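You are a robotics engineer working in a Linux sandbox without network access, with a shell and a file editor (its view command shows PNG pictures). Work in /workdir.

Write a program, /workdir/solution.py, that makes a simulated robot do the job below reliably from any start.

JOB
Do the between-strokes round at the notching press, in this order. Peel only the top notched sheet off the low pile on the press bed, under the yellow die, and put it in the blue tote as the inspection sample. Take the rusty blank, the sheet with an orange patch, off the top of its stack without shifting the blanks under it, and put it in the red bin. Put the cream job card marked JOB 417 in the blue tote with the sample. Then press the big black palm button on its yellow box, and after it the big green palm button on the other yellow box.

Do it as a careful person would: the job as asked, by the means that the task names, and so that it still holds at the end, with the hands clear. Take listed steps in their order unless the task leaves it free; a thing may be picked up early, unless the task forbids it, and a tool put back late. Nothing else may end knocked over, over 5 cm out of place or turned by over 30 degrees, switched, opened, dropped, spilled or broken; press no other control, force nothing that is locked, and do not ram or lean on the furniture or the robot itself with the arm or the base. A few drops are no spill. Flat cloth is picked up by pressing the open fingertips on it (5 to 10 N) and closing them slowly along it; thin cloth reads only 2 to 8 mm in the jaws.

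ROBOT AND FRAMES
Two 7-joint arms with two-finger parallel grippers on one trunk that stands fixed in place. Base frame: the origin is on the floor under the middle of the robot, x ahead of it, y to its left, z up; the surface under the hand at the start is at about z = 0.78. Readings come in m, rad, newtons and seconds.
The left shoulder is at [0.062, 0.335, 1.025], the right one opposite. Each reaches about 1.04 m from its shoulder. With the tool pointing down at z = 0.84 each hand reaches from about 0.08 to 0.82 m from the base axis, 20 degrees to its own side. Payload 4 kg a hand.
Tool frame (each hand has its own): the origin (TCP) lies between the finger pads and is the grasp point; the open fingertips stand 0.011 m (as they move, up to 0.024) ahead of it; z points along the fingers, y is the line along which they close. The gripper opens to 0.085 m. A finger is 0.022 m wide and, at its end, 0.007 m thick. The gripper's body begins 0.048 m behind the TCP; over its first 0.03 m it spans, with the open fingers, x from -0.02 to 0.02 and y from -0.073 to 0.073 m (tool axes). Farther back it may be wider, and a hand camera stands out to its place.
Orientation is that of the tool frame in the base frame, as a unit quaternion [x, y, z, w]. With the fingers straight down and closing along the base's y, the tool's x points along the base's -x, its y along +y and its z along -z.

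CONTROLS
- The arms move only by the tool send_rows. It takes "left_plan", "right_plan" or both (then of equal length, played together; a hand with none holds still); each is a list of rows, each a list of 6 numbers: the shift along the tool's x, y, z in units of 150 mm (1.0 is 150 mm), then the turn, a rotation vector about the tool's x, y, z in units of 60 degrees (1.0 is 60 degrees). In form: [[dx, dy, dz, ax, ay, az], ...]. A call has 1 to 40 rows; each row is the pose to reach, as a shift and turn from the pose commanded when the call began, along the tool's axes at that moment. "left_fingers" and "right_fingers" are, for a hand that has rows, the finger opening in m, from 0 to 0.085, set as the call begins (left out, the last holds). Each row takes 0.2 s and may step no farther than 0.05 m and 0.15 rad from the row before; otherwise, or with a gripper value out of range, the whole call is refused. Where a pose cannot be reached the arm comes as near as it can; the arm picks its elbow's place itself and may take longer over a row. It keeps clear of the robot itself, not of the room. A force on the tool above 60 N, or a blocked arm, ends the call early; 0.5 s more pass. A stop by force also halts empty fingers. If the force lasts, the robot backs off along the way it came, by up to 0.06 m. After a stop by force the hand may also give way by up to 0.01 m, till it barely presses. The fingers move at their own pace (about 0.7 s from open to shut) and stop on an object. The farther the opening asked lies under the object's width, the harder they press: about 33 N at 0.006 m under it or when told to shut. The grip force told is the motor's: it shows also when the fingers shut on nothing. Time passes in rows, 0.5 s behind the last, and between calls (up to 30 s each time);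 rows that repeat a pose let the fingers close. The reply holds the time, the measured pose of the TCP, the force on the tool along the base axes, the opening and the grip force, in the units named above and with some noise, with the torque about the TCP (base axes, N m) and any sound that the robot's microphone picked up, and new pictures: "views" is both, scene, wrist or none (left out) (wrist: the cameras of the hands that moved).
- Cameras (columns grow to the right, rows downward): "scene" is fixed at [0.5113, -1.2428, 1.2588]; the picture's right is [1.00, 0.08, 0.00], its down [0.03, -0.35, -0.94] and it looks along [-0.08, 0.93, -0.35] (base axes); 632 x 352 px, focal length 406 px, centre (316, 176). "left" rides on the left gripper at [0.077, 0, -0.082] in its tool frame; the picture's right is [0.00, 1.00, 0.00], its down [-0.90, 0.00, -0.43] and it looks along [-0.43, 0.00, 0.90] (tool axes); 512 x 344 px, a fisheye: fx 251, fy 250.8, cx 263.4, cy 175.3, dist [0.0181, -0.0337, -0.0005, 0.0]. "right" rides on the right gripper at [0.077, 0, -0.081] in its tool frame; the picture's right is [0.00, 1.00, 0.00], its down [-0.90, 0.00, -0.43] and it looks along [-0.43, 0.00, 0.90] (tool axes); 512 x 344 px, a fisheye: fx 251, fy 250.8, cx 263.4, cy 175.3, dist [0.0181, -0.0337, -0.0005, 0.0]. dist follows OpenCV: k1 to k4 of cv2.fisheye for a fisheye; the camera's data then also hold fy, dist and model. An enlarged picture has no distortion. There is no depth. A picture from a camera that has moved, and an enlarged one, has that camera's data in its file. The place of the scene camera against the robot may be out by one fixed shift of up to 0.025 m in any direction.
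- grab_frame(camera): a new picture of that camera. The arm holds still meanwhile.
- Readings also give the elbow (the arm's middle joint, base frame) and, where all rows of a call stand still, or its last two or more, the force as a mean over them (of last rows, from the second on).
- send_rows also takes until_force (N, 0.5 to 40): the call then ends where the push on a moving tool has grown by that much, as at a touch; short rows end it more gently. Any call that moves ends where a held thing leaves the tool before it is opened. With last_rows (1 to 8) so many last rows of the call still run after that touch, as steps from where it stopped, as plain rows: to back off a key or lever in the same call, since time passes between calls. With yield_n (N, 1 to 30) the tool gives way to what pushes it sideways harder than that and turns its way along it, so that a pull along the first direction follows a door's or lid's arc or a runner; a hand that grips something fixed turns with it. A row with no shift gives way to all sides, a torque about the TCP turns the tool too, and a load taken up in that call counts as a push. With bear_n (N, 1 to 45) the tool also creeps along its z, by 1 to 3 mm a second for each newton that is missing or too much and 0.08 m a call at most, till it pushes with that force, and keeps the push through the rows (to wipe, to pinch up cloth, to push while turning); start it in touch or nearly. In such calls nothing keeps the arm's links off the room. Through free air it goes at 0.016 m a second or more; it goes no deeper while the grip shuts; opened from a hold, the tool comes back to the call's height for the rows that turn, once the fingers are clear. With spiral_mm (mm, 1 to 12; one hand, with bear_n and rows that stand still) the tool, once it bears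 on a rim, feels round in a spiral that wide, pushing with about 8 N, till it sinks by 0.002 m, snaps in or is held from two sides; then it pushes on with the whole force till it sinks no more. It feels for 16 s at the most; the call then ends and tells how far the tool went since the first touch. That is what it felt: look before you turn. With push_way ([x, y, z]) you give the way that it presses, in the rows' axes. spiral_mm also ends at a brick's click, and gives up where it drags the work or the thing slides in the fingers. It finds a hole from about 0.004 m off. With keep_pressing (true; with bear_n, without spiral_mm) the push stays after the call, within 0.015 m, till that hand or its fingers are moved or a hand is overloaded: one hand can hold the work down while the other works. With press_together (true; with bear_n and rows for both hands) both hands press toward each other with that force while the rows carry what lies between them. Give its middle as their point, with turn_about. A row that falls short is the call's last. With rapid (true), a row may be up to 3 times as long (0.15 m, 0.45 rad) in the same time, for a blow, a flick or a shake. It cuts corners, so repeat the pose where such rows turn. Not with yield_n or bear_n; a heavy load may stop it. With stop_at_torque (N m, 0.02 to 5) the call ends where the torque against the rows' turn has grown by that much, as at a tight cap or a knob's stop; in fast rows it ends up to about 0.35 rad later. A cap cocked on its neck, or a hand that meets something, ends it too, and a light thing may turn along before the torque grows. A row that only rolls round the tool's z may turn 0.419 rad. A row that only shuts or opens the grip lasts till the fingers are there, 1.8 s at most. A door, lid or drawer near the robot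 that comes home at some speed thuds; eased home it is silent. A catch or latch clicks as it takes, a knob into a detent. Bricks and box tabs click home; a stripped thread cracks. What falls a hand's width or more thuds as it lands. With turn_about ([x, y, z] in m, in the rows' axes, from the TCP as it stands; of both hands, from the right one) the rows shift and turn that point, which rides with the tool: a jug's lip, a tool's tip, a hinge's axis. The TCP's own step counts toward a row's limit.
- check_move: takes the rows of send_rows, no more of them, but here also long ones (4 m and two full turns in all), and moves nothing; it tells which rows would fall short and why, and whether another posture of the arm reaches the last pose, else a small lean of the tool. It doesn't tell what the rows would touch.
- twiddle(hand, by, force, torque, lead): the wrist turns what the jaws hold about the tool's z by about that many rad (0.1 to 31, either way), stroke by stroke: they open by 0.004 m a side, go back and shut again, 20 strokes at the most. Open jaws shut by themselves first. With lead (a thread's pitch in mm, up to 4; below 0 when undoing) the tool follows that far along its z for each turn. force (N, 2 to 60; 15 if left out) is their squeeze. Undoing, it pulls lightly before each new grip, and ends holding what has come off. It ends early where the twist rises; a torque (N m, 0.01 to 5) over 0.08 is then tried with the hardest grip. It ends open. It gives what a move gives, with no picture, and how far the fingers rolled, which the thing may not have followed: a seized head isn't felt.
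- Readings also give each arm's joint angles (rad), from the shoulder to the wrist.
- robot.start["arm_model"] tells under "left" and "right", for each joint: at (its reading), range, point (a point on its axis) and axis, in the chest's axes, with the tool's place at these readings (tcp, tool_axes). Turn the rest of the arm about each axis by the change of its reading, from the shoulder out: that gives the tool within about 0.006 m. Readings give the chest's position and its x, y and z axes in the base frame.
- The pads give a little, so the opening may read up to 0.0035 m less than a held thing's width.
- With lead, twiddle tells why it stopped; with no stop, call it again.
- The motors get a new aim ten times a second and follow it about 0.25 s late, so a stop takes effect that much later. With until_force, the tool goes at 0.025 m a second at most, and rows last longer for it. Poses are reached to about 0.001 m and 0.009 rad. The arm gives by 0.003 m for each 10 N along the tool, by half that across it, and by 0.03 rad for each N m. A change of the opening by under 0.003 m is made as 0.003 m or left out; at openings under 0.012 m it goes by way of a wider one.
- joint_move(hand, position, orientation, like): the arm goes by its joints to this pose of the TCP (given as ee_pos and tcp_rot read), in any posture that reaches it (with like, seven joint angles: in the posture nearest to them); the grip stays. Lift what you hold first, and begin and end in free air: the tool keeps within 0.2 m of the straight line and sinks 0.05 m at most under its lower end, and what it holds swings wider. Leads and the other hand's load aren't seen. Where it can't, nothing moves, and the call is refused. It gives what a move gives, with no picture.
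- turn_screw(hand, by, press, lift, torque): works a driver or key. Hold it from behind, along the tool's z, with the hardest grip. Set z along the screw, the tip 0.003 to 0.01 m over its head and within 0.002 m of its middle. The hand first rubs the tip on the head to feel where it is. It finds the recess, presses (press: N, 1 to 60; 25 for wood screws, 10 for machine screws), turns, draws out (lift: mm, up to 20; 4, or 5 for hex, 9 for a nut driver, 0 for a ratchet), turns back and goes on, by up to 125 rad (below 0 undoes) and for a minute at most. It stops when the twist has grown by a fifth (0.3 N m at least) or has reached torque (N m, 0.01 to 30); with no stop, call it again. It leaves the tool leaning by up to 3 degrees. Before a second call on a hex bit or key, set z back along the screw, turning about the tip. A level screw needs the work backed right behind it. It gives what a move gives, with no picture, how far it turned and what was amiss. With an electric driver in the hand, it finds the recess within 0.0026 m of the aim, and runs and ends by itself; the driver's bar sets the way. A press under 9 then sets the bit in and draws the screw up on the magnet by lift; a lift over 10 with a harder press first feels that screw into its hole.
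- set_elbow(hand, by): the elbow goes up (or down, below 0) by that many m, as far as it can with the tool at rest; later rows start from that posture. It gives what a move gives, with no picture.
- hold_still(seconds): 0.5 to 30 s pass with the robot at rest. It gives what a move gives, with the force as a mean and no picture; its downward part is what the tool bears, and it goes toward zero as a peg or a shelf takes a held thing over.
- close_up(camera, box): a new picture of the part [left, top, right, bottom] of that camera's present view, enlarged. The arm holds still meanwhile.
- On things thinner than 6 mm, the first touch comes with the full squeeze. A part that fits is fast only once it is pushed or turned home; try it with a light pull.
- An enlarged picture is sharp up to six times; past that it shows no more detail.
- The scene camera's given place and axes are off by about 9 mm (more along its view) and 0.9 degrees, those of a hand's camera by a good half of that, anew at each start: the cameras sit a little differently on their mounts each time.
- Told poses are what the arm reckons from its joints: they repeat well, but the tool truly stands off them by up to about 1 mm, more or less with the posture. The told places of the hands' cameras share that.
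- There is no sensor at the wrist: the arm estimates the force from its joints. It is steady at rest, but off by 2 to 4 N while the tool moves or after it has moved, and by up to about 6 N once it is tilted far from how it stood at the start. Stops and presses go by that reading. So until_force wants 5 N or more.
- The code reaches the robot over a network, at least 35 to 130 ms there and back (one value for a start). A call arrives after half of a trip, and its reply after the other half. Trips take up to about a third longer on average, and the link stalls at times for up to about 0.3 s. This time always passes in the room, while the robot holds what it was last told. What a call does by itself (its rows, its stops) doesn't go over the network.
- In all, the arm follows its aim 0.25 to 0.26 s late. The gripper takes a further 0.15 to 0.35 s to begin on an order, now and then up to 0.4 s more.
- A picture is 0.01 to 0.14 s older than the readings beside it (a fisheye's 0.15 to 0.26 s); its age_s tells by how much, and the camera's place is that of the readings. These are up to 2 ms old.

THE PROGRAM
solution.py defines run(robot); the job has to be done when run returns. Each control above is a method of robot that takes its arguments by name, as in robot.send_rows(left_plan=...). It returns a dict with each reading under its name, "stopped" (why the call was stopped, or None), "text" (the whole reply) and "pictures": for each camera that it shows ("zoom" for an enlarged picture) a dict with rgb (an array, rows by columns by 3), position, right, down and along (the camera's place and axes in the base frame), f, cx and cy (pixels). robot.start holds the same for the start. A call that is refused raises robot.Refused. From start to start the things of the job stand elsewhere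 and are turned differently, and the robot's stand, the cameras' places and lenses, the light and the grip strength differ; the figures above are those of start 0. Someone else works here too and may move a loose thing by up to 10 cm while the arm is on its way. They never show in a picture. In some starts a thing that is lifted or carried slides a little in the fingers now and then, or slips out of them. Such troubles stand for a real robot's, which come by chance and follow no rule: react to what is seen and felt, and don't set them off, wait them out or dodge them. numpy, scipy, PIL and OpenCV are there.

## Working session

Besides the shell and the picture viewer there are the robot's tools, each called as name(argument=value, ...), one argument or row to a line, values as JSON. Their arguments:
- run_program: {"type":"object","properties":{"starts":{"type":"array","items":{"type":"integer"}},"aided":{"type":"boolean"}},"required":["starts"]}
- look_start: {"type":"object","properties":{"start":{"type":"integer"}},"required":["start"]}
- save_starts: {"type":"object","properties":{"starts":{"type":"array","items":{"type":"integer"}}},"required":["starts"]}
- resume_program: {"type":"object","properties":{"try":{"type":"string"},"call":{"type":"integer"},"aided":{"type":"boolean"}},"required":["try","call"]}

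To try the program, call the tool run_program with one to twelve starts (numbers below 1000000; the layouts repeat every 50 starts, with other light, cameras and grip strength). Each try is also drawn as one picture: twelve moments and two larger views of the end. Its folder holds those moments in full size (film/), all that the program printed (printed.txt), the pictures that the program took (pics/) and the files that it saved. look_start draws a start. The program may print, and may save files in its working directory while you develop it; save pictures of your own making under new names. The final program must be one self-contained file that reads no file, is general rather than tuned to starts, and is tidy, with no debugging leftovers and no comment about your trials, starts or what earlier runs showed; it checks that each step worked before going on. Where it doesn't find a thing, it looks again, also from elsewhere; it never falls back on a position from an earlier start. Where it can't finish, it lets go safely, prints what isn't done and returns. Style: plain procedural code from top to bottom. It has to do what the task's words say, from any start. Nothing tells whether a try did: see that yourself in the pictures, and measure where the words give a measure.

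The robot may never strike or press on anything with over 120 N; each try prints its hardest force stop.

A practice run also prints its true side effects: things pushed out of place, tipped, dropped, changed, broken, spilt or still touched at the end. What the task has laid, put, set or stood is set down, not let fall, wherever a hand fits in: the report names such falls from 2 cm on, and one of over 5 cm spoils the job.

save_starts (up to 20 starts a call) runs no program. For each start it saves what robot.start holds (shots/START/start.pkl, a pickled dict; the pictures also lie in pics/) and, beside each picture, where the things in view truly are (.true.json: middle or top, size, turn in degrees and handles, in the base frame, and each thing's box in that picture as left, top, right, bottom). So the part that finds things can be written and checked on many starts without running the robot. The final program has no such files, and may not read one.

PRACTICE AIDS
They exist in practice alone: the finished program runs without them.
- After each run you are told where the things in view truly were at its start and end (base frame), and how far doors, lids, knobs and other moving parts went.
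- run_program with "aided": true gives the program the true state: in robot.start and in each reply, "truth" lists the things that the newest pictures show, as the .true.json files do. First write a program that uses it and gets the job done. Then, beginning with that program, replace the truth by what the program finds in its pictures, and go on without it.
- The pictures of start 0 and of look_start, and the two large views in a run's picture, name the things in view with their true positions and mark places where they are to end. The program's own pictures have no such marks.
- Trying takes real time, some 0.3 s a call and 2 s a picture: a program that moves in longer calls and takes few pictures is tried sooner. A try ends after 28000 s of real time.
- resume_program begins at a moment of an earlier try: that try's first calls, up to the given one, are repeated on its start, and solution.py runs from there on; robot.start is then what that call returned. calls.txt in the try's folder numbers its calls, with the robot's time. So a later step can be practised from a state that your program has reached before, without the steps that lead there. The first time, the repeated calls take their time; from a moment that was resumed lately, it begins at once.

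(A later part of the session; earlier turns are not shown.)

```bash
cd /workdir; cat src/p1.py
```

```text
"""The between-strokes round at the notching press.

Each flat thing is slid part way off its support, pinched by its faces, tilted up
about its far edge and set down in its box. Then the two palm buttons are pressed.
Lengths are in metres and angles in degrees; a pose is (position, rotation matrix).
"""
import itertools

import cv2
import numpy as np
from scipy.optimize import least_squares, minimize
from scipy.spatial.transform import Rotation

UP = np.array([0.0, 0.0, 1.0])
SIDE = {"left": 1, "right": -1}
NEAR, FAR, BOTH = (1, 0), (0, 1), (1, 1)
DIRECTIONS = np.array([np.cos(np.arange(72) * np.pi / 36), np.sin(np.arange(72) * np.pi / 36)])
BENCH = 0.78
TRAVEL_HEIGHT = 1.13
BUTTON_TOP = 0.857
BENCH_EDGE = 0.081  # the far one, along x from the black palm button
JAW_PLAY = 0.008

# The flat things. top: the height where it lies. edges: the headings to come from.
# standoff, lean, spread: the hand's distance from the edge, pitch and opening as it looks and slides.
# spot, press, slide: where and how hard the fingertips bear, and how far they draw it.
# overhang: how far a corner has to stand out over the bench's edge to be taken there.
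# depth, pitches, preload: reach of the pads over the edge, their slopes, their first push.
# thickest: the most that one alone reads in the jaws. least: the poorest fit that counts as found.
STEEL = dict(size=(0.185, 0.12), edges=(0,), standoff=0.076, lean=55, spread=0.085, spot=-0.003, press=7,
             overhang=0.027, depth=0.033, pitches=(37, 40, 43, 46), preload=0.009, thickest=0.0012)
SHEET = dict(STEEL, name="notched sheet", top=0.787, slide=0.045, hands=("right", "left"), least=0.3)
BLANK = dict(STEEL, name="rusty blank", top=0.8805, slide=0.040, hands=("left",), least=0.55)
CARD = dict(name="job card", size=(0.127, 0.076), top=0.812, edges=(0, 90, 180, 270), hands=("right", "left"),
            standoff=0.047, lean=70, spread=0.03, spot=0.008, press=5, slide=0.017, overhang=0.022,
            depth=0.021, pitches=(46, 50), preload=0.002, thickest=0.005,
            colour="white", bottom=0.81, foot=(0.127, 0.076), rounding=0.002, least=0.85)

# The boxes: outer size at the top and at the foot, corner radius, and inner mouth and floor.
TOTE = dict(name="blue tote", colour="blue", top=0.90, bottom=BENCH, size=(0.299, 0.199), foot=(0.275, 0.175),
            rounding=0.018, least=0.45, mouth=(0.272, 0.173), floor=(0.27, 0.166))
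BIN = dict(name="red bin", colour="red", top=0.905, bottom=BENCH, size=(0.235, 0.15), foot=(0.225, 0.14),
           rounding=0.004, least=0.5, mouth=(0.22, 0.141), floor=(0.22, 0.136))
BUTTON_BOX = dict(name="button box", colour="yellow", top=0.835, bottom=BENCH, size=(0.075, 0.075),
                  foot=(0.075, 0.075), rounding=0.006, least=0.5)
CORK = dict(name="cork block", colour="tan", top=0.81, bottom=BENCH, size=(0.11, 0.062), foot=(0.11, 0.062),
            rounding=0.002, least=0.55)

# Fixed furniture to keep off, as x and y spans from the black palm button and a z span.
FURNITURE = [
    ((-0.05, 0.05), (0.14, 0.50), (BENCH, 0.84)),    # control box
    ((-0.032, -0.008), (0.163, 0.187), (0.84, 0.857)),  # reset button
    ((-0.023, 0.013), (0.252, 0.288), (0.84, 0.871)),  # mode selector
    ((-0.03, 0.0), (0.32, 0.40), (0.84, 0.857)),     # stop and start buttons
    ((-0.025, 0.025), (0.425, 0.475), (0.84, 0.885)),  # emergency stop
    ((-0.15, -0.06), (-0.91, -0.81), (BENCH, 0.88)),  # mains isolator
    ((0.331, 0.8), (-0.45, 0.05), (0.877, 1.7)),     # die and ram
    ((0.22, 0.8), (-0.7, -0.35), (1.2, 2.0)),        # flywheel
    ((-0.05, 0.09), (0.8, 0.96), (BENCH, 1.05)),     # bottle
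]
# The robot's own arm columns and mast, in the base frame.
COLUMNS = [((0.0, 0.12), (0.27, 0.39), (0.7, 1.1)), ((0.0, 0.12), (-0.39, -0.27), (0.7, 1.1)),
           ((-0.10, -0.02), (-0.04, 0.04), (0.7, 1.6))]

# Where a hand looks over the bench from: x, y to its own side, z, heading and pitch.
OUTLOOKS = [(0.47, 0.22, 1.17, 0, 62), (0.44, 0.52, 1.17, 0, 72), (0.36, 0.06, 1.17, 0, 62),
            (0.42, 0.30, 1.14, 90, 80), (0.42, 0.42, 1.14, -80, 80), (0.34, 0.40, 1.20, 0, 60)]

state = {}   # the robot, its last reply and the hand cameras' mounts
places = {}  # name -> (position, heading of the long side) as last seen


# ---------------------------------------------------------------- geometry

def heading(angle):
    return np.array([np.cos(np.radians(angle)), np.sin(np.radians(angle)), 0.0 * angle])


def turned(axis, angle):
    return Rotation.from_rotvec(np.multiply(axis, np.radians(angle))).as_matrix()


def tilted(angle, tilt):
    """Axes (ahead, left, normal) of a plane that slopes down towards a heading."""
    return turned(UP, angle) @ turned([0, 1, 0], tilt)


def camera_up(angle, pitch):
    """Tool rotation that points along a heading, pitched down, with the camera on top."""
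    return tilted(angle, pitch) @ np.array([[0, 0, 1], [0, -1, 0], [1, 0, 0]])


def tip_ahead(opening):
    """How far the fingertips stand ahead of the TCP at this opening."""
    return np.sqrt(0.0575 ** 2 - (opening / 2 - 0.0056) ** 2) - 0.033


def raised(pose, height):
    return pose[0] + height * UP, pose[1]


def between(start, stops, step, turn):
    """Poses from start through the stops, at most step (m) and turn (rad) apart."""
    poses = []
    for (p, a), (q, b) in zip([start] + stops, stops):
        twist = Rotation.from_matrix(a.T @ b).as_rotvec()
        count = int(np.ceil(max(np.linalg.norm(q - p) / step, np.linalg.norm(twist) / turn, 1)))
        for share in np.arange(1, count + 1) / count:
            poses.append((p + (q - p) * share, a @ Rotation.from_rotvec(twist * share).as_matrix()))
    return poses


# ---------------------------------------------------------------- clearance

def hand_balls(opening):
    """Spheres (x, y, z, radius) in the tool frame that cover the hand and wrist."""
    tip, bend = tip_ahead(opening), 0.8 * (1 - opening / 0.085)
    link = np.array([opening / 2 + 0.0245, tip - 0.051])
    knuckle = np.array([0.0306 + 0.0315 * np.cos(bend) + 0.0038 * np.sin(bend),
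                        -0.0835 + 0.0315 * np.sin(bend) - 0.0038 * np.cos(bend)])
    balls = [(0, 0, z, 0.04) for z in (-0.09, -0.115, -0.14)]
    balls += [(0, 0, z, 0.047) for z in (-0.18, -0.22, -0.26, -0.31)]
    balls += [(0.082, 0, -0.088, 0.024), (-0.048, 0, -0.09, 0.026),
              (0.06, 0.027, -0.152, 0.024), (0.06, -0.027, -0.152, 0.024)]
    for sx, sy in itertools.product((-1, 1), repeat=2):
        balls += [(sx * 0.007, sy * (opening / 2 + 0.004), tip - back, 0.004) for back in (0.004, 0.018, 0.033)]
        balls += [(sx * 0.011, sy * y, z, 0.009) for y, z in (link, (link + knuckle) / 2, knuckle)]
    return np.array(balls)


def obstacles(target):
    """Blocks (origin, heading, spans) for the furniture, buttons and box walls found so far."""
    blocks = [(np.zeros(3), 0, spans) for spans in COLUMNS]
    if "black" in places:
        bench = [((-0.32, BENCH_EDGE), (-1.2, 1.0), (0.70, BENCH))] * (target != "bench")
        blocks += [(places["black"][0] * [1, 1, 0], 0, spans) for spans in FURNITURE + bench]
    for colour in {"black", "green"} & set(places) - {target}:
        blocks.append((places[colour][0] * [1, 1, 0], 0, ((-0.04, 0.04), (-0.04, 0.04), (BENCH, BUTTON_TOP))))
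        blocks.append((places[colour][0] * [1, 1, 0], 0, ((-0.02, 0.02), (-0.055, 0.055), (BENCH, BENCH + 0.015))))
    if CORK["name"] in places:
        at, angle = places[CORK["name"]]
        blocks.append((at * [1, 1, 0], angle, [(-side / 2, side / 2) for side in CORK["size"]] + [(BENCH, at[2])]))
    for box in (TOTE, BIN):
        if box["name"] in places:
            at, angle = places[box["name"]]
            (a, b), (c, d) = np.divide(box["mouth"], 2), np.divide(box["size"], 2)
            walls = [((a, c), (-d, d)), ((-c, -a), (-d, d)), ((-c, c), (b, d)), ((-c, c), (-d, -b))]
            blocks += [(at * [1, 1, 0], angle, wall + ((BENCH, box["top"]),)) for wall in walls]
    return blocks


def swept_gap(balls, poses, target=None):
    """Smallest gap between spheres that ride through these poses and any obstacle but the target."""
    points = np.array([p + balls[:, :3] @ rotation.T for p, rotation in poses])
    gap = 1.0
    for origin, angle, spans in obstacles(target):
        low, high = np.transpose(spans)
        local = (points - origin) @ turned(UP, angle)
        outside = np.maximum(low - local, local - high)
        distance = np.linalg.norm(np.maximum(outside, 0), axis=2) + np.minimum(outside.max(axis=2), 0)
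        gap = min(gap, (distance - balls[:, 3]).min())
    return gap


def clearance(poses, opening, loaded=False, target=None):
    """Smallest gap between the hand at these poses, loaded or not, and any obstacle but its target."""
    return swept_gap(np.vstack([hand_balls(opening)] + [(0, 0, 0.04, 0.13)] * loaded), poses, target)


def crowding(gap):
    """Cost of passing an obstacle this closely."""
    return np.inf if gap < 0.003 else 100 * max(0.012 - gap, 0)


# ---------------------------------------------------------------- arm model

def forward(hand, joints):
    """Tool positions and rotations, joint points and joint axes for a batch of postures."""
    model = state["robot"].start["arm_model"][hand]
    rotation = np.tile(np.eye(3), (len(joints), 1, 1))
    shift = np.tile(state["robot"].start["chest position"], (len(joints), 1))
    points, axes = [], []
    for i, (axis, point) in enumerate(zip(np.array(model["axis"]), np.array(model["point"]))):
        points.append(rotation @ point + shift)
        axes.append(rotation @ axis)
        step = Rotation.from_rotvec(np.outer(joints[:, i] - model["at"][i], axis)).as_matrix()
        shift = shift + np.einsum("nij,nj->ni", rotation, point - step @ point)
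        rotation = rotation @ step
    return (rotation @ model["tcp"] + shift, rotation @ np.transpose(model["tool_axes"]),
            np.stack(points, 1), np.stack(axes, 1))


def joint_limits(hand):
    return np.transpose(state["robot"].start["arm_model"][hand]["range"])


def inverse(hand, joints, pose, rounds):
    """Damped least squares from a batch of postures to a pose; also tells which arrived."""
    for _ in range(rounds):
        tcp, rotation, points, axes = forward(hand, joints)
        twist = Rotation.from_matrix(pose[1] @ rotation.transpose(0, 2, 1)).as_rotvec()
        error = np.hstack([pose[0] - tcp, 0.3 * twist])
        rates = np.concatenate([np.cross(axes, tcp[:, None] - points), 0.3 * axes], axis=2)
        step = rates @ np.linalg.solve(rates.transpose(0, 2, 1) @ rates + 1e-3 * np.eye(6), error[..., None])
        step = step[..., 0] / np.maximum(1, 2 * np.abs(step).max(axis=1))
        joints = np.clip(joints + step, *joint_limits(hand))
    return joints, np.linalg.norm(error, axis=1) < 0.002


def strain(hand, joints):
    """Cost of postures near joint limits, twisted, with a straight wrist or a low or inward elbow."""
    low, high = joint_limits(hand)
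    room = np.minimum(joints - low, high - joints) * [1, 1, 1, 2, 1, 1, 1]
    elbow = forward(hand, joints)[2][:, 3]
    return (10 * (np.maximum(0.5 - room, 0) ** 2).sum(axis=1) + 2 * np.maximum(0.4 - np.abs(joints[:, 5]), 0)
            + 10 * np.maximum(1.27 - elbow[:, 2], 0) + 5 * np.maximum(0.2 - SIDE[hand] * elbow[:, 1], 0)
            + 10 * np.maximum(-0.05 - elbow[:, 0], 0) + 0.8 * joints[:, 2] ** 2)


def postures(hand, poses):
    """(cost, joints) at the first pose from which the other poses can be followed, cheapest first."""
    now = np.array(state["reply"][hand + "_joint angles"])
    seeds = np.random.default_rng(0).uniform([-1.5, 0, -1, 0.6, -1, 0.5, -3], [1.5, 1, 1, 2, 1, 1.8, 3], (50, 7))
    first, arrived = inverse(hand, np.vstack([now, seeds]), poses[0], 25)
    first = joints = first[arrived]
    if not len(first):
        return []
    cost = strain(hand, first) + 1.5 * (first[:, 5] < 0)
    for stop in between(poses[0], poses[1:], 0.08, 0.35):
        joints, arrived = inverse(hand, joints, stop, 4)
        cost = np.where(arrived, np.maximum(cost, strain(hand, joints)), np.inf)
    cost += 0.1 * np.linalg.norm(first - now, axis=1)
    return [(cost[i], first[i]) for i in np.argsort(cost) if np.isfinite(cost[i])]


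# ---------------------------------------------------------------- motion

def call(control, **arguments):
    """Use a control; readings that its reply lacks are kept from the one before."""
    state["reply"] = {**state["reply"], **getattr(state["robot"], control)(**arguments)}
    return state["reply"]


def tool(hand):
    reply = state["reply"]
    return np.array(reply[hand + "_ee_pos"]), Rotation.from_quat(reply[hand + "_tcp_rot"]).as_matrix()


def opening(hand):
    return state["reply"][hand + "_width"]


def holding(hand):
    return 0.0003 < opening(hand) < 0.005


def as_rows(start, poses):
    origin, axes = start
    return [np.r_[axes.T @ (p - origin) / 0.15,
                  Rotation.from_matrix(axes.T @ rotation).as_rotvec(degrees=True) / 60].tolist()
            for p, rotation in poses]


def send(hand, stops, step=0.035, settle=1, fingers=None, start=None, **options):
    """Send rows through the stops; start is the commanded pose if the arm is held off it.

    Returns why the robot stopped early, or None.
    """
    start = start or tool(hand)
    poses = between(start, stops, step, 0.11) + [stops[-1]] * settle
    if fingers is not None:
        options[hand + "_fingers"] = float(fingers)
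    while poses:
        batch, poses = poses[:26], poses[26:]
        stopped = call("send_rows", **{hand + "_plan": as_rows(start, batch)}, **options)["stopped"]
        if stopped:
            return stopped
        start = batch[-1]
    return None


def move(hand, stops, **options):
    """Move through free air and make sure of arriving."""
    stopped = send(hand, stops, **options)
    if not stopped and np.linalg.norm(tool(hand)[0] - stops[-1][0]) > 0.0015:
        stopped = send(hand, stops[-1:])
    if stopped or np.linalg.norm(tool(hand)[0] - stops[-1][0]) > 0.006:
        raise RuntimeError(f"the {hand} hand did not arrive ({stopped or 'out of reach'})")


def touch(hand, pose, above, below):
    """Go down slowly to a touch that must come near the pose; tell how far above it that was."""
    for _ in range(3):
        stopped = send(hand, [raised(pose, -below - 0.008)], step=0.002, settle=0, until_force=5)
        height = tool(hand)[0][2] - pose[0][2]
        if not stopped or height < -below:
            break
        if height < above:
            return height
    raise RuntimeError(f"the {hand} hand felt no touch where it should")


def pose_of(hand, joints):
    tcp, rotation, _, _ = forward(hand, joints[None])
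    return tcp[0], rotation[0]


def joints_to(hand, joints, halvings=3):
    """Go to a posture; a move that the robot refuses is made in halves."""
    at, rotation = pose_of(hand, joints)
    try:
        stopped = call("joint_move", hand=hand, position=at.tolist(), like=joints.tolist(),
                       orientation=Rotation.from_matrix(rotation).as_quat().tolist())["stopped"]
    except state["robot"].Refused as refusal:
        if not halvings:
            raise RuntimeError(f"the {hand} arm's move was refused ({refusal})") from None
        joints_to(hand, (joints + state["reply"][hand + "_joint angles"]) / 2, halvings - 1)
        joints_to(hand, joints, halvings - 1)
    else:
        if stopped:
            raise RuntimeError(f"the {hand} arm was stopped on its way ({stopped})")


def can_swing(hand, start, end):
    """Whether the hand stays high and clear on the straight way between two postures."""
    tcp, rotation, _, _ = forward(hand, np.linspace(start, end, 20)[1:])
    return (tcp[:, 2].min() > 1.05 and rotation[:, 2, 2].max() < 0.2
            and clearance(list(zip(tcp, rotation)), 0.085, holding(hand)) > 0.02)


def route(hand, poses):
    """Postures that lead to the first pose and suit the others, by the fewest swings if the hand is loaded.

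    Where the straight way is blocked, the wrist is turned over at the resting place.
    """
    now = np.array(state["reply"][hand + "_joint angles"])
    rest = postures(hand, [rest_pose(hand)])[0][1]
    ways = [(cost + count * (1.5 if holding(hand) else 0.2), [now, *stops, goal])
            for (cost, goal), count in itertools.product(postures(hand, poses), range(4))
            for stops in itertools.combinations([np.r_[rest[:4], now[4:]], rest, np.r_[rest[:4], goal[4:]]], count)]
    for _, way in sorted(ways, key=lambda way: way[0]):
        if all(can_swing(hand, start, end) for start, end in zip(way, way[1:])):
            return way[1:]
    raise RuntimeError(f"the {hand} arm found no way to its work")


def travel(hand, poses):
    """Rise, and go by the joints to the first pose, in a posture that suits the others as well."""
    rise(hand)
    for joints in route(hand, poses):
        joints_to(hand, joints)


def rest_pose(hand):
    return np.array([0.25, 0.66 * SIDE[hand], 1.18]), camera_up(60 * SIDE[hand], 80)


def overhead(hand, pose):
    """The pose at travelling height, over the bench and leaning as the arm finds easy."""
    at = np.array([min(pose[0][0], 0.45 if holding(hand) else 0.55), pose[0][1], TRAVEL_HEIGHT])
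    easy = 0.8 * (at - [0.06, 0.33 * SIDE[hand], TRAVEL_HEIGHT]) - UP
    return at, Rotation.align_vectors([easy], [pose[1][:, 2]])[0].as_matrix() @ pose[1]


def rise(hand, back=0):
    """Take the hand up to travelling height: first clear of its work, then over the bench."""
    now = tool(hand)
    if now[0][2] < TRAVEL_HEIGHT - 0.02:
        clear = now[0] + back + 0.05 * UP, now[1]
        high = raised(clear, np.clip(TRAVEL_HEIGHT - clear[0][2], 0, 0.11))
        move(hand, [raised(now, 0.02), clear, high, overhead(hand, high)])


def use_only(hand):
    """Put the other arm to rest."""
    other = "left" if hand == "right" else "right"
    if np.linalg.norm(tool(other)[0] - rest_pose(other)[0]) > 0.03:
        travel(other, [rest_pose(other)])
```

```bash
cd /workdir; cat src/p2a.py src/p2b.py
```

```text
# ---------------------------------------------------------------- cameras

def project(view, points):
    """Pixels of base-frame points in a hand camera's fisheye picture."""
    x, y, z = np.moveaxis((points - view["at"]) @ view["axes"], -1, 0)
    radius = np.hypot(x, y) + 1e-9
    angle = np.minimum(np.arctan2(radius, z), 1.4)
    scale = angle * np.polyval([*view["dist"][::-1], 1], angle ** 2) / radius
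    return np.stack([view["cx"] + view["f"] * x * scale, view["cy"] + view["fy"] * y * scale], -1) - 0.5


def on_level(view, pixels, height):
    """Points where the rays through these pixels meet a level plane."""
    offset = (pixels + 0.5 - [view["cx"], view["cy"]]) / [view["f"], view["fy"]]
    angle = bent = np.linalg.norm(offset, axis=-1, keepdims=True) + 1e-9
    for _ in range(8):
        angle = bent / np.polyval([*view["dist"][::-1], 1], angle ** 2)
    rays = np.concatenate([offset / bent * np.sin(angle), np.cos(angle)], -1) @ view["axes"].T
    return view["at"] + rays * (height - view["at"][2]) / np.minimum(rays[..., 2:], -0.05)


def sample(view, image, points):
    """Values of an image at a two-dimensional array of base-frame points."""
    return cv2.remap(image, project(view, points).astype(np.float32), None, cv2.INTER_LINEAR)


def remounted(view, mount):
    """The view with its camera shifted and turned on its mount."""
    at, axes = view["told"]
    return dict(view, at=at + axes @ mount[:3], axes=axes @ Rotation.from_rotvec(mount[3:]).as_matrix())


def white_balanced(rgb):
    """The picture without its colour cast, judged by its grayish pixels."""
    grayish = rgb[(np.ptp(rgb, axis=2) < 0.3 * rgb.max(axis=2)) & (rgb.min(axis=2) > 30) & (rgb.max(axis=2) < 245)]
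    cast = np.median(grayish / grayish.mean(axis=1, keepdims=True), axis=0) if len(grayish) else 1
    return np.minimum(rgb / cast, 255)


def as_view(hand, picture):
    """A picture with its camera's place, and a mask of what the lens and the fingers leave clear."""
    told = np.array(picture["position"]), np.column_stack([picture[axis] for axis in ("right", "down", "along")])
    view = remounted(dict(picture, told=told), state["mounts"][hand])
    view["raw"] = np.asarray(picture["rgb"], np.float32)
    view["rgb"] = white_balanced(view["raw"])
    clear = np.zeros(view["rgb"].shape[:2], np.uint8)
    cv2.circle(clear, (round(view["cx"]), round(view["cy"])), round(0.98 * view["f"]), 1, -1)
    at, rotation = tool(hand)
    for *ball, radius in hand_balls(opening(hand))[11:]:
        centre = at + rotation @ ball
        size = view["f"] * (radius + 0.005) / np.linalg.norm(centre - view["at"])
        cv2.circle(clear, project(view, centre).round().astype(int), round(size), 0, -1)
    view["clear"] = cv2.erode(clear, np.ones((5, 5)), borderValue=0).astype(np.float32)
    return view


def look(hand):
    call("hold_still", seconds=0.5)
    return as_view(hand, call("grab_frame", camera=hand)["pictures"][hand])


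def level_grid(centre, angle, size, step):
    """Points of a level rectangle; rows run along the heading, columns to its left."""
    along, across = [np.arange(-side / 2, side / 2, step) for side in size]
    return centre + along[:, None, None] * heading(angle) + across[None, :, None] * heading(angle + 90)


def summit(before, peak, after):
    """Where a parabola through three neighbouring values peaks, in steps from the middle one."""
    return np.clip(0.5 * (before - after) / min(before - 2 * peak + after, -1e-9), -1, 1)


# ---------------------------------------------------------------- calibrating the hand cameras

def bench_grid(hand):
    return level_grid(np.array([0.42, 0.35 * SIDE[hand], BENCH]), 0, (0.6, 1.1), 0.0015)


def bench_pattern(view, grid):
    """The mottling of the bare bench at these points, and where it can be seen."""
    rgb = sample(view, view["rgb"], grid)
    gray = np.log(rgb.mean(axis=2) + 8)
    bare = (rgb.max(axis=2) < 170) & (np.ptp(rgb, axis=2) < 0.25 * rgb.max(axis=2) + 10)
    bare &= (sample(view, view["clear"], grid) > 0.99) & (np.linalg.norm(grid - view["at"], axis=2) < 0.62)
    bare = cv2.erode(bare.astype(np.float32), np.ones((9, 9)))
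    smooth = cv2.GaussianBlur(gray * bare, (0, 0), 6) / (cv2.GaussianBlur(bare, (0, 0), 6) + 1e-6)
    return np.clip(cv2.GaussianBlur(gray, (0, 0), 1) - smooth, -0.1, 0.1) * bare, bare


def bare_spot(hand, views):
    """The middle of the widest stretch of bare bench on this hand's side."""
    grid = bench_grid(hand)
    bare = cv2.GaussianBlur(np.max([bench_pattern(view, grid)[1] for view in views], axis=0)
                            * (np.abs(grid[..., 0] - 0.43) < 0.16), (0, 0), 50)
    handy = (np.abs(grid[..., 0] - 0.43) < 0.03) & (np.abs(grid[..., 1] * SIDE[hand] - 0.42) < 0.28)
    return grid.reshape(-1, 3)[np.argmax(bare * handy)]


def bench_matches(views, grid):
    """For each pair of views, the pairs of pixels at which both show the same spot of the bench."""
    half, reach = 16, 12
    edge, matches = half + reach, []
    patterns = [(view, *bench_pattern(view, grid)) for view in views]
    for (one, first, first_bare), (other, second, second_bare) in itertools.combinations(patterns, 2):
        shared = cv2.blur(first_bare * second_bare, (2 * half, 2 * half)) > 0.75
        spots = []
        for i, j in np.argwhere(shared[edge:-edge:16, edge:-edge:16]) * 16 + edge:
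            score = cv2.matchTemplate(second[i - edge:i + edge + 1, j - edge:j + edge + 1],
                                      first[i - half:i + half + 1, j - half:j + half + 1], cv2.TM_CCOEFF_NORMED)
            a, b = np.unravel_index(score.argmax(), score.shape)
            if score[a, b] > 0.55 and 0 < min(a, b) and max(a, b) < 2 * reach:
                shift = [a - reach + summit(*score[a - 1:a + 2, b]), b - reach + summit(*score[a, b - 1:b + 2]), 0]
                spots.append([grid[i, j], grid[i, j] + 0.0015 * np.array(shift)])
        spots = np.reshape(spots, (-1, 2, 3))
        matches.append((one, project(one, spots[:, 0]), other, project(other, spots[:, 1])))
    return matches


def calibrate(hand, views):
    """Find the camera's true seat on its mount: the one with which its views of the bench agree."""
    mount = state["mounts"][hand]
    for tolerances in ((0.004, 0.001), (0.0007,)):
        matches = bench_matches([remounted(view, mount) for view in views], bench_grid(hand))

        def gaps(trial):
            apart = [on_level(remounted(one, trial), first, BENCH) - on_level(remounted(other, trial), second, BENCH)
                     for one, first, other, second in matches]
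            return np.r_[np.concatenate(apart)[:, :2].ravel(), trial * [0.1, 0.1, 0.1, 0.05, 0.05, 0.05]]

        for tolerance in tolerances:
            fit = least_squares(gaps, mount, loss="cauchy", f_scale=tolerance, x_scale=0.005, ftol=1e-5)
            mount = fit.x
    state["mounts"][hand] = mount
    agreeing = np.sum(np.hypot(*fit.fun[:-6].reshape(-1, 2).T) < 0.001)
    note("MOUNT", hand, 1000 * mount[:3], np.degrees(mount[3:]), agreeing, len(fit.fun) // 2)
    return agreeing


# ---------------------------------------------------------------- recognising things

def coloured(rgb, colour):
    red, green, blue = np.moveaxis(rgb, -1, 0)
    if colour == "blue":
        return blue > np.maximum(1.17 * red, 1.1 * green) + 6
    if colour == "red":
        return (red > 1.45 * green + 8) & (green < 1.35 * blue + 8)
    if colour == "yellow":
        return (np.minimum(red, green) > 1.17 * blue + 8) & (red > 0.9 * green) & (red < 1.35 * green + 5)
    if colour == "tan":
        return (red > 1.13 * blue + 8) & (green > 0.65 * red)
    if colour == "green":
        return green > np.maximum(1.1 * red, blue) + 5
    if colour == "orange":
        return (red > np.maximum(green, blue) + 14) & (blue > 0.5 * red) & (red > 110)
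    neutral = np.ptp(rgb, axis=-1) < 0.22 * rgb.max(axis=-1) + 8
    if colour == "black":
        return neutral & (green < red + 10) & (green < 200)
    return neutral & (green > {"white": 150, "pale": 90}[colour])


def patches(view, colour):
    """Outlines, in pixels, of the picture's patches of one colour."""
    mask = (coloured(cv2.GaussianBlur(view["rgb"], (0, 0), 0.7), colour) * view["clear"]).astype(np.uint8)
    return [line[:, 0] for line in cv2.findContours(mask, cv2.RETR_EXTERNAL, cv2.CHAIN_APPROX_NONE)[0]
            if cv2.contourArea(line) > 40]


def extents(view, block, pose):
    """How far the block's colour reaches, at least and at most, in each direction on the level of its top."""
    corners = np.array([[1, 1], [1, -1], [-1, -1], [-1, 1]]) / 2
    axes = turned(UP, pose[2])[:2, :2].T
    top, foot = [pose[:2] + corners * np.subtract(block[part], 2 * block["rounding"]) @ axes for part in ("size", "foot")]
    eye = view["at"]
    foot = eye[:2] + (foot - eye[:2]) * (eye[2] - block["top"]) / (eye[2] - block["bottom"])
    whole = np.vstack([top, foot])
    return [(points @ DIRECTIONS).max(axis=0) + block["rounding"]
            for points in (whole if block is BUTTON_BOX else top, whole)]


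def fit_block(view, block, pose, points, true_edge, own):
    """(quality, centre of the top, heading) of the block whose silhouette fits the outline points.

    Silhouettes are compared by how far they reach in each direction. Directions in which the
    outline is cut off by the fingers or the picture's border do not count, shaded sides only half.
    """
    for margin in (0.02, 0.008, 0):
        if not own.any():
            return 0, None, None
        reach = points[own] @ DIRECTIONS
        seen, counts = reach.max(axis=0), true_edge[own][reach.argmax(axis=0)]
        fit = least_squares(lambda trial: (np.clip(seen, *extents(view, block, trial)) - seen) * counts, pose,
                            loss="cauchy", f_scale=0.003, x_scale=[0.01, 0.01, 5], max_nfev=20)
        pose = fit.x
        top, whole = extents(view, block, pose)
        own = (points @ DIRECTIONS - whole).max(axis=1) < margin
    merit = np.where(whole - top < 0.005, 2, 1.5) * np.exp(-(fit.fun / 0.005) ** 2) - 1
    return np.mean(counts * merit), np.r_[pose[:2], block["top"]], pose[2]


def blocks_in(view, block):
    """The best fit of the block to each patch of its colour that is about its size and on the bench."""
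    lines = patches(view, block["colour"])
    pixels = np.concatenate(lines + [np.zeros((0, 2), int)])
    patch = np.repeat(np.arange(len(lines)), [len(line) for line in lines])
    points = on_level(view, pixels, block["top"])[:, :2]
    true_edge = cv2.erode(view["clear"], np.ones((5, 5)))[pixels[:, 1], pixels[:, 0]] > 0
    fits = []
    for i in range(len(lines)):
        centre, sides, angle = cv2.minAreaRect(points[patch == i].astype(np.float32))
        if 0.15 < centre[0] < 0.75 and abs(centre[1]) < 1 and 0.3 < np.prod(sides) / np.prod(block["size"]) < 3:
            fits.append(max((fit_block(view, block, np.array([*centre, angle + turn]), points, true_edge, patch == i)
                             for turn in (0, 45, 90, 135)), key=lambda fit: fit[0]))
    return [fit for fit in fits if fit[0] > 0]


def edge_contrasts(view, centre, angle, size, reach):
    """Contrast along the near, far, right and left edge of a bright rectangle, for each shift in mm."""
    grid = level_grid(centre, angle, np.add(size, 2 * reach), 0.001)
    gray = cv2.GaussianBlur(sample(view, view["rgb"].mean(axis=2), grid), (0, 0), 1)
    along, across = np.gradient(gray) * (sample(view, view["clear"], grid) > 0.99)
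    (n, m), span = np.round(np.multiply(size, 1000)).astype(int), round(2000 * reach) - 1
    edges = [(along, (m - 16, 1), 0, m // 2), (-along, (m - 16, 1), n, m // 2),
             (across, (1, n - 16), n // 2, 0), (-across, (1, n - 16), n // 2, m)]
    return np.array([cv2.blur(np.sign(slope) * np.sqrt(np.abs(slope)), window)[i:i + span, j:j + span]
                     for slope, window, i, j in edges])


def fit_edges(view, centre, angle, size, weights, reach, turns):
    """(contrast of each edge, centre, heading) of the bright rectangle that fits best near a place."""
    best = (-np.inf,)
    for turn in turns:
        contrasts = edge_contrasts(view, centre, angle + turn, size, reach)
        score = np.tensordot(weights, contrasts, 1)
        i, j = np.add(np.unravel_index(score[1:-1, 1:-1].argmax(), score[1:-1, 1:-1].shape), 1)
        if score[i, j] > best[0]:
            shift = 0.001 * np.array([i + summit(*score[i - 1:i + 2, j]), j + summit(*score[i, j - 1:j + 2])]) - reach
            best = score[i, j], contrasts[:, i, j], centre + turned(UP, angle + turn)[:, :2] @ shift, angle + turn
    return best[1:]


def dome_colour(view, at):
    """The colour of the palm button on the yellow box at this place, if it is green or black."""
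    rgb = sample(view, view["rgb"], level_grid(at * [1, 1, 0] + 0.853 * UP, 0, (0.02, 0.02), 0.002))
    return next((colour for colour in ("green", "black") if coloured(rgb, colour).mean() > 0.7), None)


def blanks_in(view):
    """(quality, centre, heading) of each steel sheet at the stack's height that has an orange patch."""
    fits = []
    for line in patches(view, "orange"):
        patch = on_level(view, line, BLANK["top"])
        ring = patch.mean(axis=0) + 0.045 * heading(np.arange(0, 360, 10)).T
        if (0.02 < np.ptp(patch, axis=0).max() < 0.08 and np.linalg.norm(ring[0] - view["at"]) < 0.7
                and coloured(sample(view, view["rgb"], ring[None]), "pale").mean() > 0.85):
            contrasts, at, angle = fit_edges(view, patch.mean(axis=0), 0, BLANK["size"][::-1], (1, 1, 1, 1),
                                             0.03, range(-90, 90, 3))
            fits.append((contrasts.mean() / 6, at, angle + 90))
    return fits


def piles_in(view):
    """(quality, centre, heading) of the top sheet on the press bed, which lies beyond the two buttons."""
    if not {"black", "green"} <= set(places):
        return []
    bed = (places["black"][0] + places["green"][0]) / 2 * [1, 1, 0] + [0.28, 0, SHEET["top"]]
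    if np.linalg.norm(bed - view["at"]) > 0.8:
        return []
    # The lower sheets fan out towards the robot, so the top one lies at the far end of the pile's outline.
    size = np.add(SHEET["size"][::-1], (0.014, 0.005))
    contrasts, at, angle = fit_edges(view, bed, 0, size, (1, 1, 1, 1), 0.05, range(-30, 31, 2))
    return [(contrasts.mean() / 4, at + 0.007 * heading(angle), angle + 90)]


def remember(name, at, angle):
    """Note a thing's place, with its heading on the same half turn as before."""
    before = places.get(name, (at, angle))[1]
    places[name] = at, before + (angle - before + 90) % 180 - 90


def locate(views, things):
    """Note the places of those of the things that the views show well; returns their names."""
    found = set()
    for thing in things:
        best = {}
        for view in views:
            fits = piles_in(view) if thing is SHEET else blanks_in(view) if thing is BLANK else blocks_in(view, thing)
            for quality, at, angle in fits:
                name = dome_colour(view, at) if thing is BUTTON_BOX else thing["name"]
                if name and quality > best.get(name, (thing["least"],))[0]:
                    best[name] = quality, at, angle
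        for name, (quality, at, angle) in best.items():
            note("QUALITY", name, quality)
            remember(name, at, angle)
        found |= set(best)
    return found


def find_flat(view, flat, angle, ends, reach=0.035, turn=12):
    """Measure the flat closely about where it is expected, by its sides and its near or far end or both."""
    at, angle, length, width = facing(flat, angle)
    contrasts, at, found = fit_edges(view, at, angle, (length, width), (*ends, 0.5, 0.5), reach,
                                     range(-turn, turn + 1))
    note("EDGES", contrasts)
    if np.max(ends * contrasts[:2]) < 2.2 or contrasts[2:].max() < 1:
        return False
    remember(flat["name"], at, places[flat["name"]][1] + found - angle)
    return True


def find_at_home(view, flat, angle):
    """Measure the flat where it lies squarely on its support; of a sheet only the far end is surely its own."""
    found = locate([view], [TOTE, BIN] + [SHEET] * (flat is SHEET))
    return find_flat(view, flat, angle, NEAR if flat is CARD else FAR, 0.015 if flat["name"] in found else 0.035)


def find_by_rust(view, home, angle):
    """Measure the blank around its rust patch, first by what juts out beyond the outline of its stack."""
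    name, grid = BLANK["name"], level_grid(home - 0.02 * heading(angle), angle, (0.15, 0.17), 0.002)
    raw = cv2.GaussianBlur(sample(view, view["raw"], grid), (0, 0), 1)
    tint = raw[..., 0] - raw[..., 2]
    patch = grid[(raw[..., 0] > 110) & (tint > np.median(tint) + 16)]
    if len(patch) < 20:
        return False
    stack = project(view, level_grid(home, angle, np.add(BLANK["size"][::-1], 0.012), 0.002))
    beyond = cv2.fillConvexPoly(view["clear"].copy(), cv2.convexHull(stack.reshape(-1, 2).astype(np.int32)), 0)
    rust = np.median(patch, axis=0)
    for clear, ends, turn in ((beyond, BOTH, 90), (view["clear"], NEAR, 12), (view["clear"], FAR, 12)):
        remember(name, rust, angle + 90)
        if find_flat(dict(view, clear=clear), BLANK, angle, ends, 0.016, turn):
            along, across, _ = np.abs((rust - places[name][0]) @ turned(UP, places[name][1]))
            if along < 0.018 and across < 0.009:
                return True
    return False


def find_astray(view, flat, home, angle):
    """Measure the flat where it lies out of place on its support."""
    if flat is BLANK:
        return find_by_rust(view, home, angle)
    if flat is SHEET:
        remember(flat["name"], home - 0.02 * heading(angle), places[flat["name"]][1])
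        return find_flat(view, flat, angle, NEAR)
    return locate([view], [flat]) and find_flat(view, flat, angle, BOTH, 0.015)


def lies_in(view, flat, box):
    """Whether the view shows the flat in the box.

    It is told from glare by its sharp outline, and the card from the sheet by its tint and print.
    """
    at, angle = places[box["name"]]
    grid = level_grid(at * [1, 1, 0] + (BENCH + 0.005) * UP, angle, box["floor"], 0.002)
    rgb, near = cv2.GaussianBlur(sample(view, view["rgb"], grid), (0, 0), 1.5), np.ones((5, 5))
    clear = sample(view, view["clear"], grid) > 0.99
    pale = (coloured(rgb, "pale") & clear).astype(np.uint8)
    outline = (pale > cv2.erode(pale, None)) & (cv2.erode(clear.astype(np.uint8), near) > 0)
    if not outline.any() or np.median(cv2.morphologyEx(rgb.min(axis=2), cv2.MORPH_GRADIENT, near)[outline]) < 32:
        return False
    pale = cv2.erode(pale, near) > 0
    if flat is CARD and pale.any():
        raw = sample(view, view["raw"], grid)
        tint = cv2.GaussianBlur(raw[..., 0] - raw[..., 2], (0, 0), 1.5)
        ink = cv2.morphologyEx(raw.mean(axis=2), cv2.MORPH_BLACKHAT, np.ones((7, 7))) * pale
        pale &= (tint > np.percentile(tint[pale], 30) + 9) | (cv2.dilate(ink, near) > 30)
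    note("IN BOX", pale.sum() * 0.002 ** 2 / np.prod(flat["size"]))
    return pale.sum() * 0.002 ** 2 > 0.18 * np.prod(flat["size"])


# ---------------------------------------------------------------- looking around

def look_from(hand, outlook):
    x, y, z, angle, pitch = outlook
    travel(hand, [(np.array([x, y * SIDE[hand], z]), camera_up(angle * SIDE[hand], pitch))])
    return look(hand)


def search(name, thing, hands):
    """Look from one place after another, first near where it last was, until a view shows the thing; returns that."""
    tries = list(itertools.product(hands, OUTLOOKS))
    if name in places:
        x, y, _ = places[name][0]
        nearby = [(hand, (np.clip(x - 0.06, 0.28, 0.55), y * SIDE[hand], 1.17, 0, 72)) for hand in hands]
        tries = [(hand, outlook) for hand, outlook in nearby if outlook[1] > -0.2][:1] + tries
    for hand, outlook in tries:
        use_only(hand)
        view = look_from(hand, outlook)
        if name in locate([view], [thing]):
            return view
    raise RuntimeError(f"the {name} {'palm button ' * (thing is BUTTON_BOX)}was not found")


def survey():
    """Calibrate both hand cameras over a bare spot of the bench, and find everything."""
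    views = {hand: [as_view(hand, state["robot"].start["pictures"][hand])] for hand in SIDE}
    for hand in SIDE:
        send(hand, [tool(hand)], fingers=0.016)
        views[hand] += [look_from(hand, outlook) for outlook in OUTLOOKS[:2]]
        spot = bare_spot(hand, views[hand])
        places[hand + " spot"] = spot, 90
        poses = [(spot + height * UP, camera_up(angle, 90))
                 for height, angle in ((0.35, 80), (0.17, 80), (0.17, 0), (0.17, -80), (0.35, -80))]
        travel(hand, poses)
        for pose in poses:
            move(hand, [pose])
            views[hand].append(look(hand))
        travel(hand, [rest_pose(hand)])
        if calibrate(hand, views[hand]) < 40:
            print(f"The {hand} camera could be calibrated only roughly.")
    views = [remounted(view, state["mounts"][hand]) for hand in SIDE for view in views[hand]]
    for name, thing in (("black", BUTTON_BOX), ("green", BUTTON_BOX),
                        *((thing["name"], thing) for thing in (TOTE, BIN, CARD, BLANK, SHEET))):
        if name not in places and name not in locate(views, [thing]):
            search(name, thing, SIDE)
```

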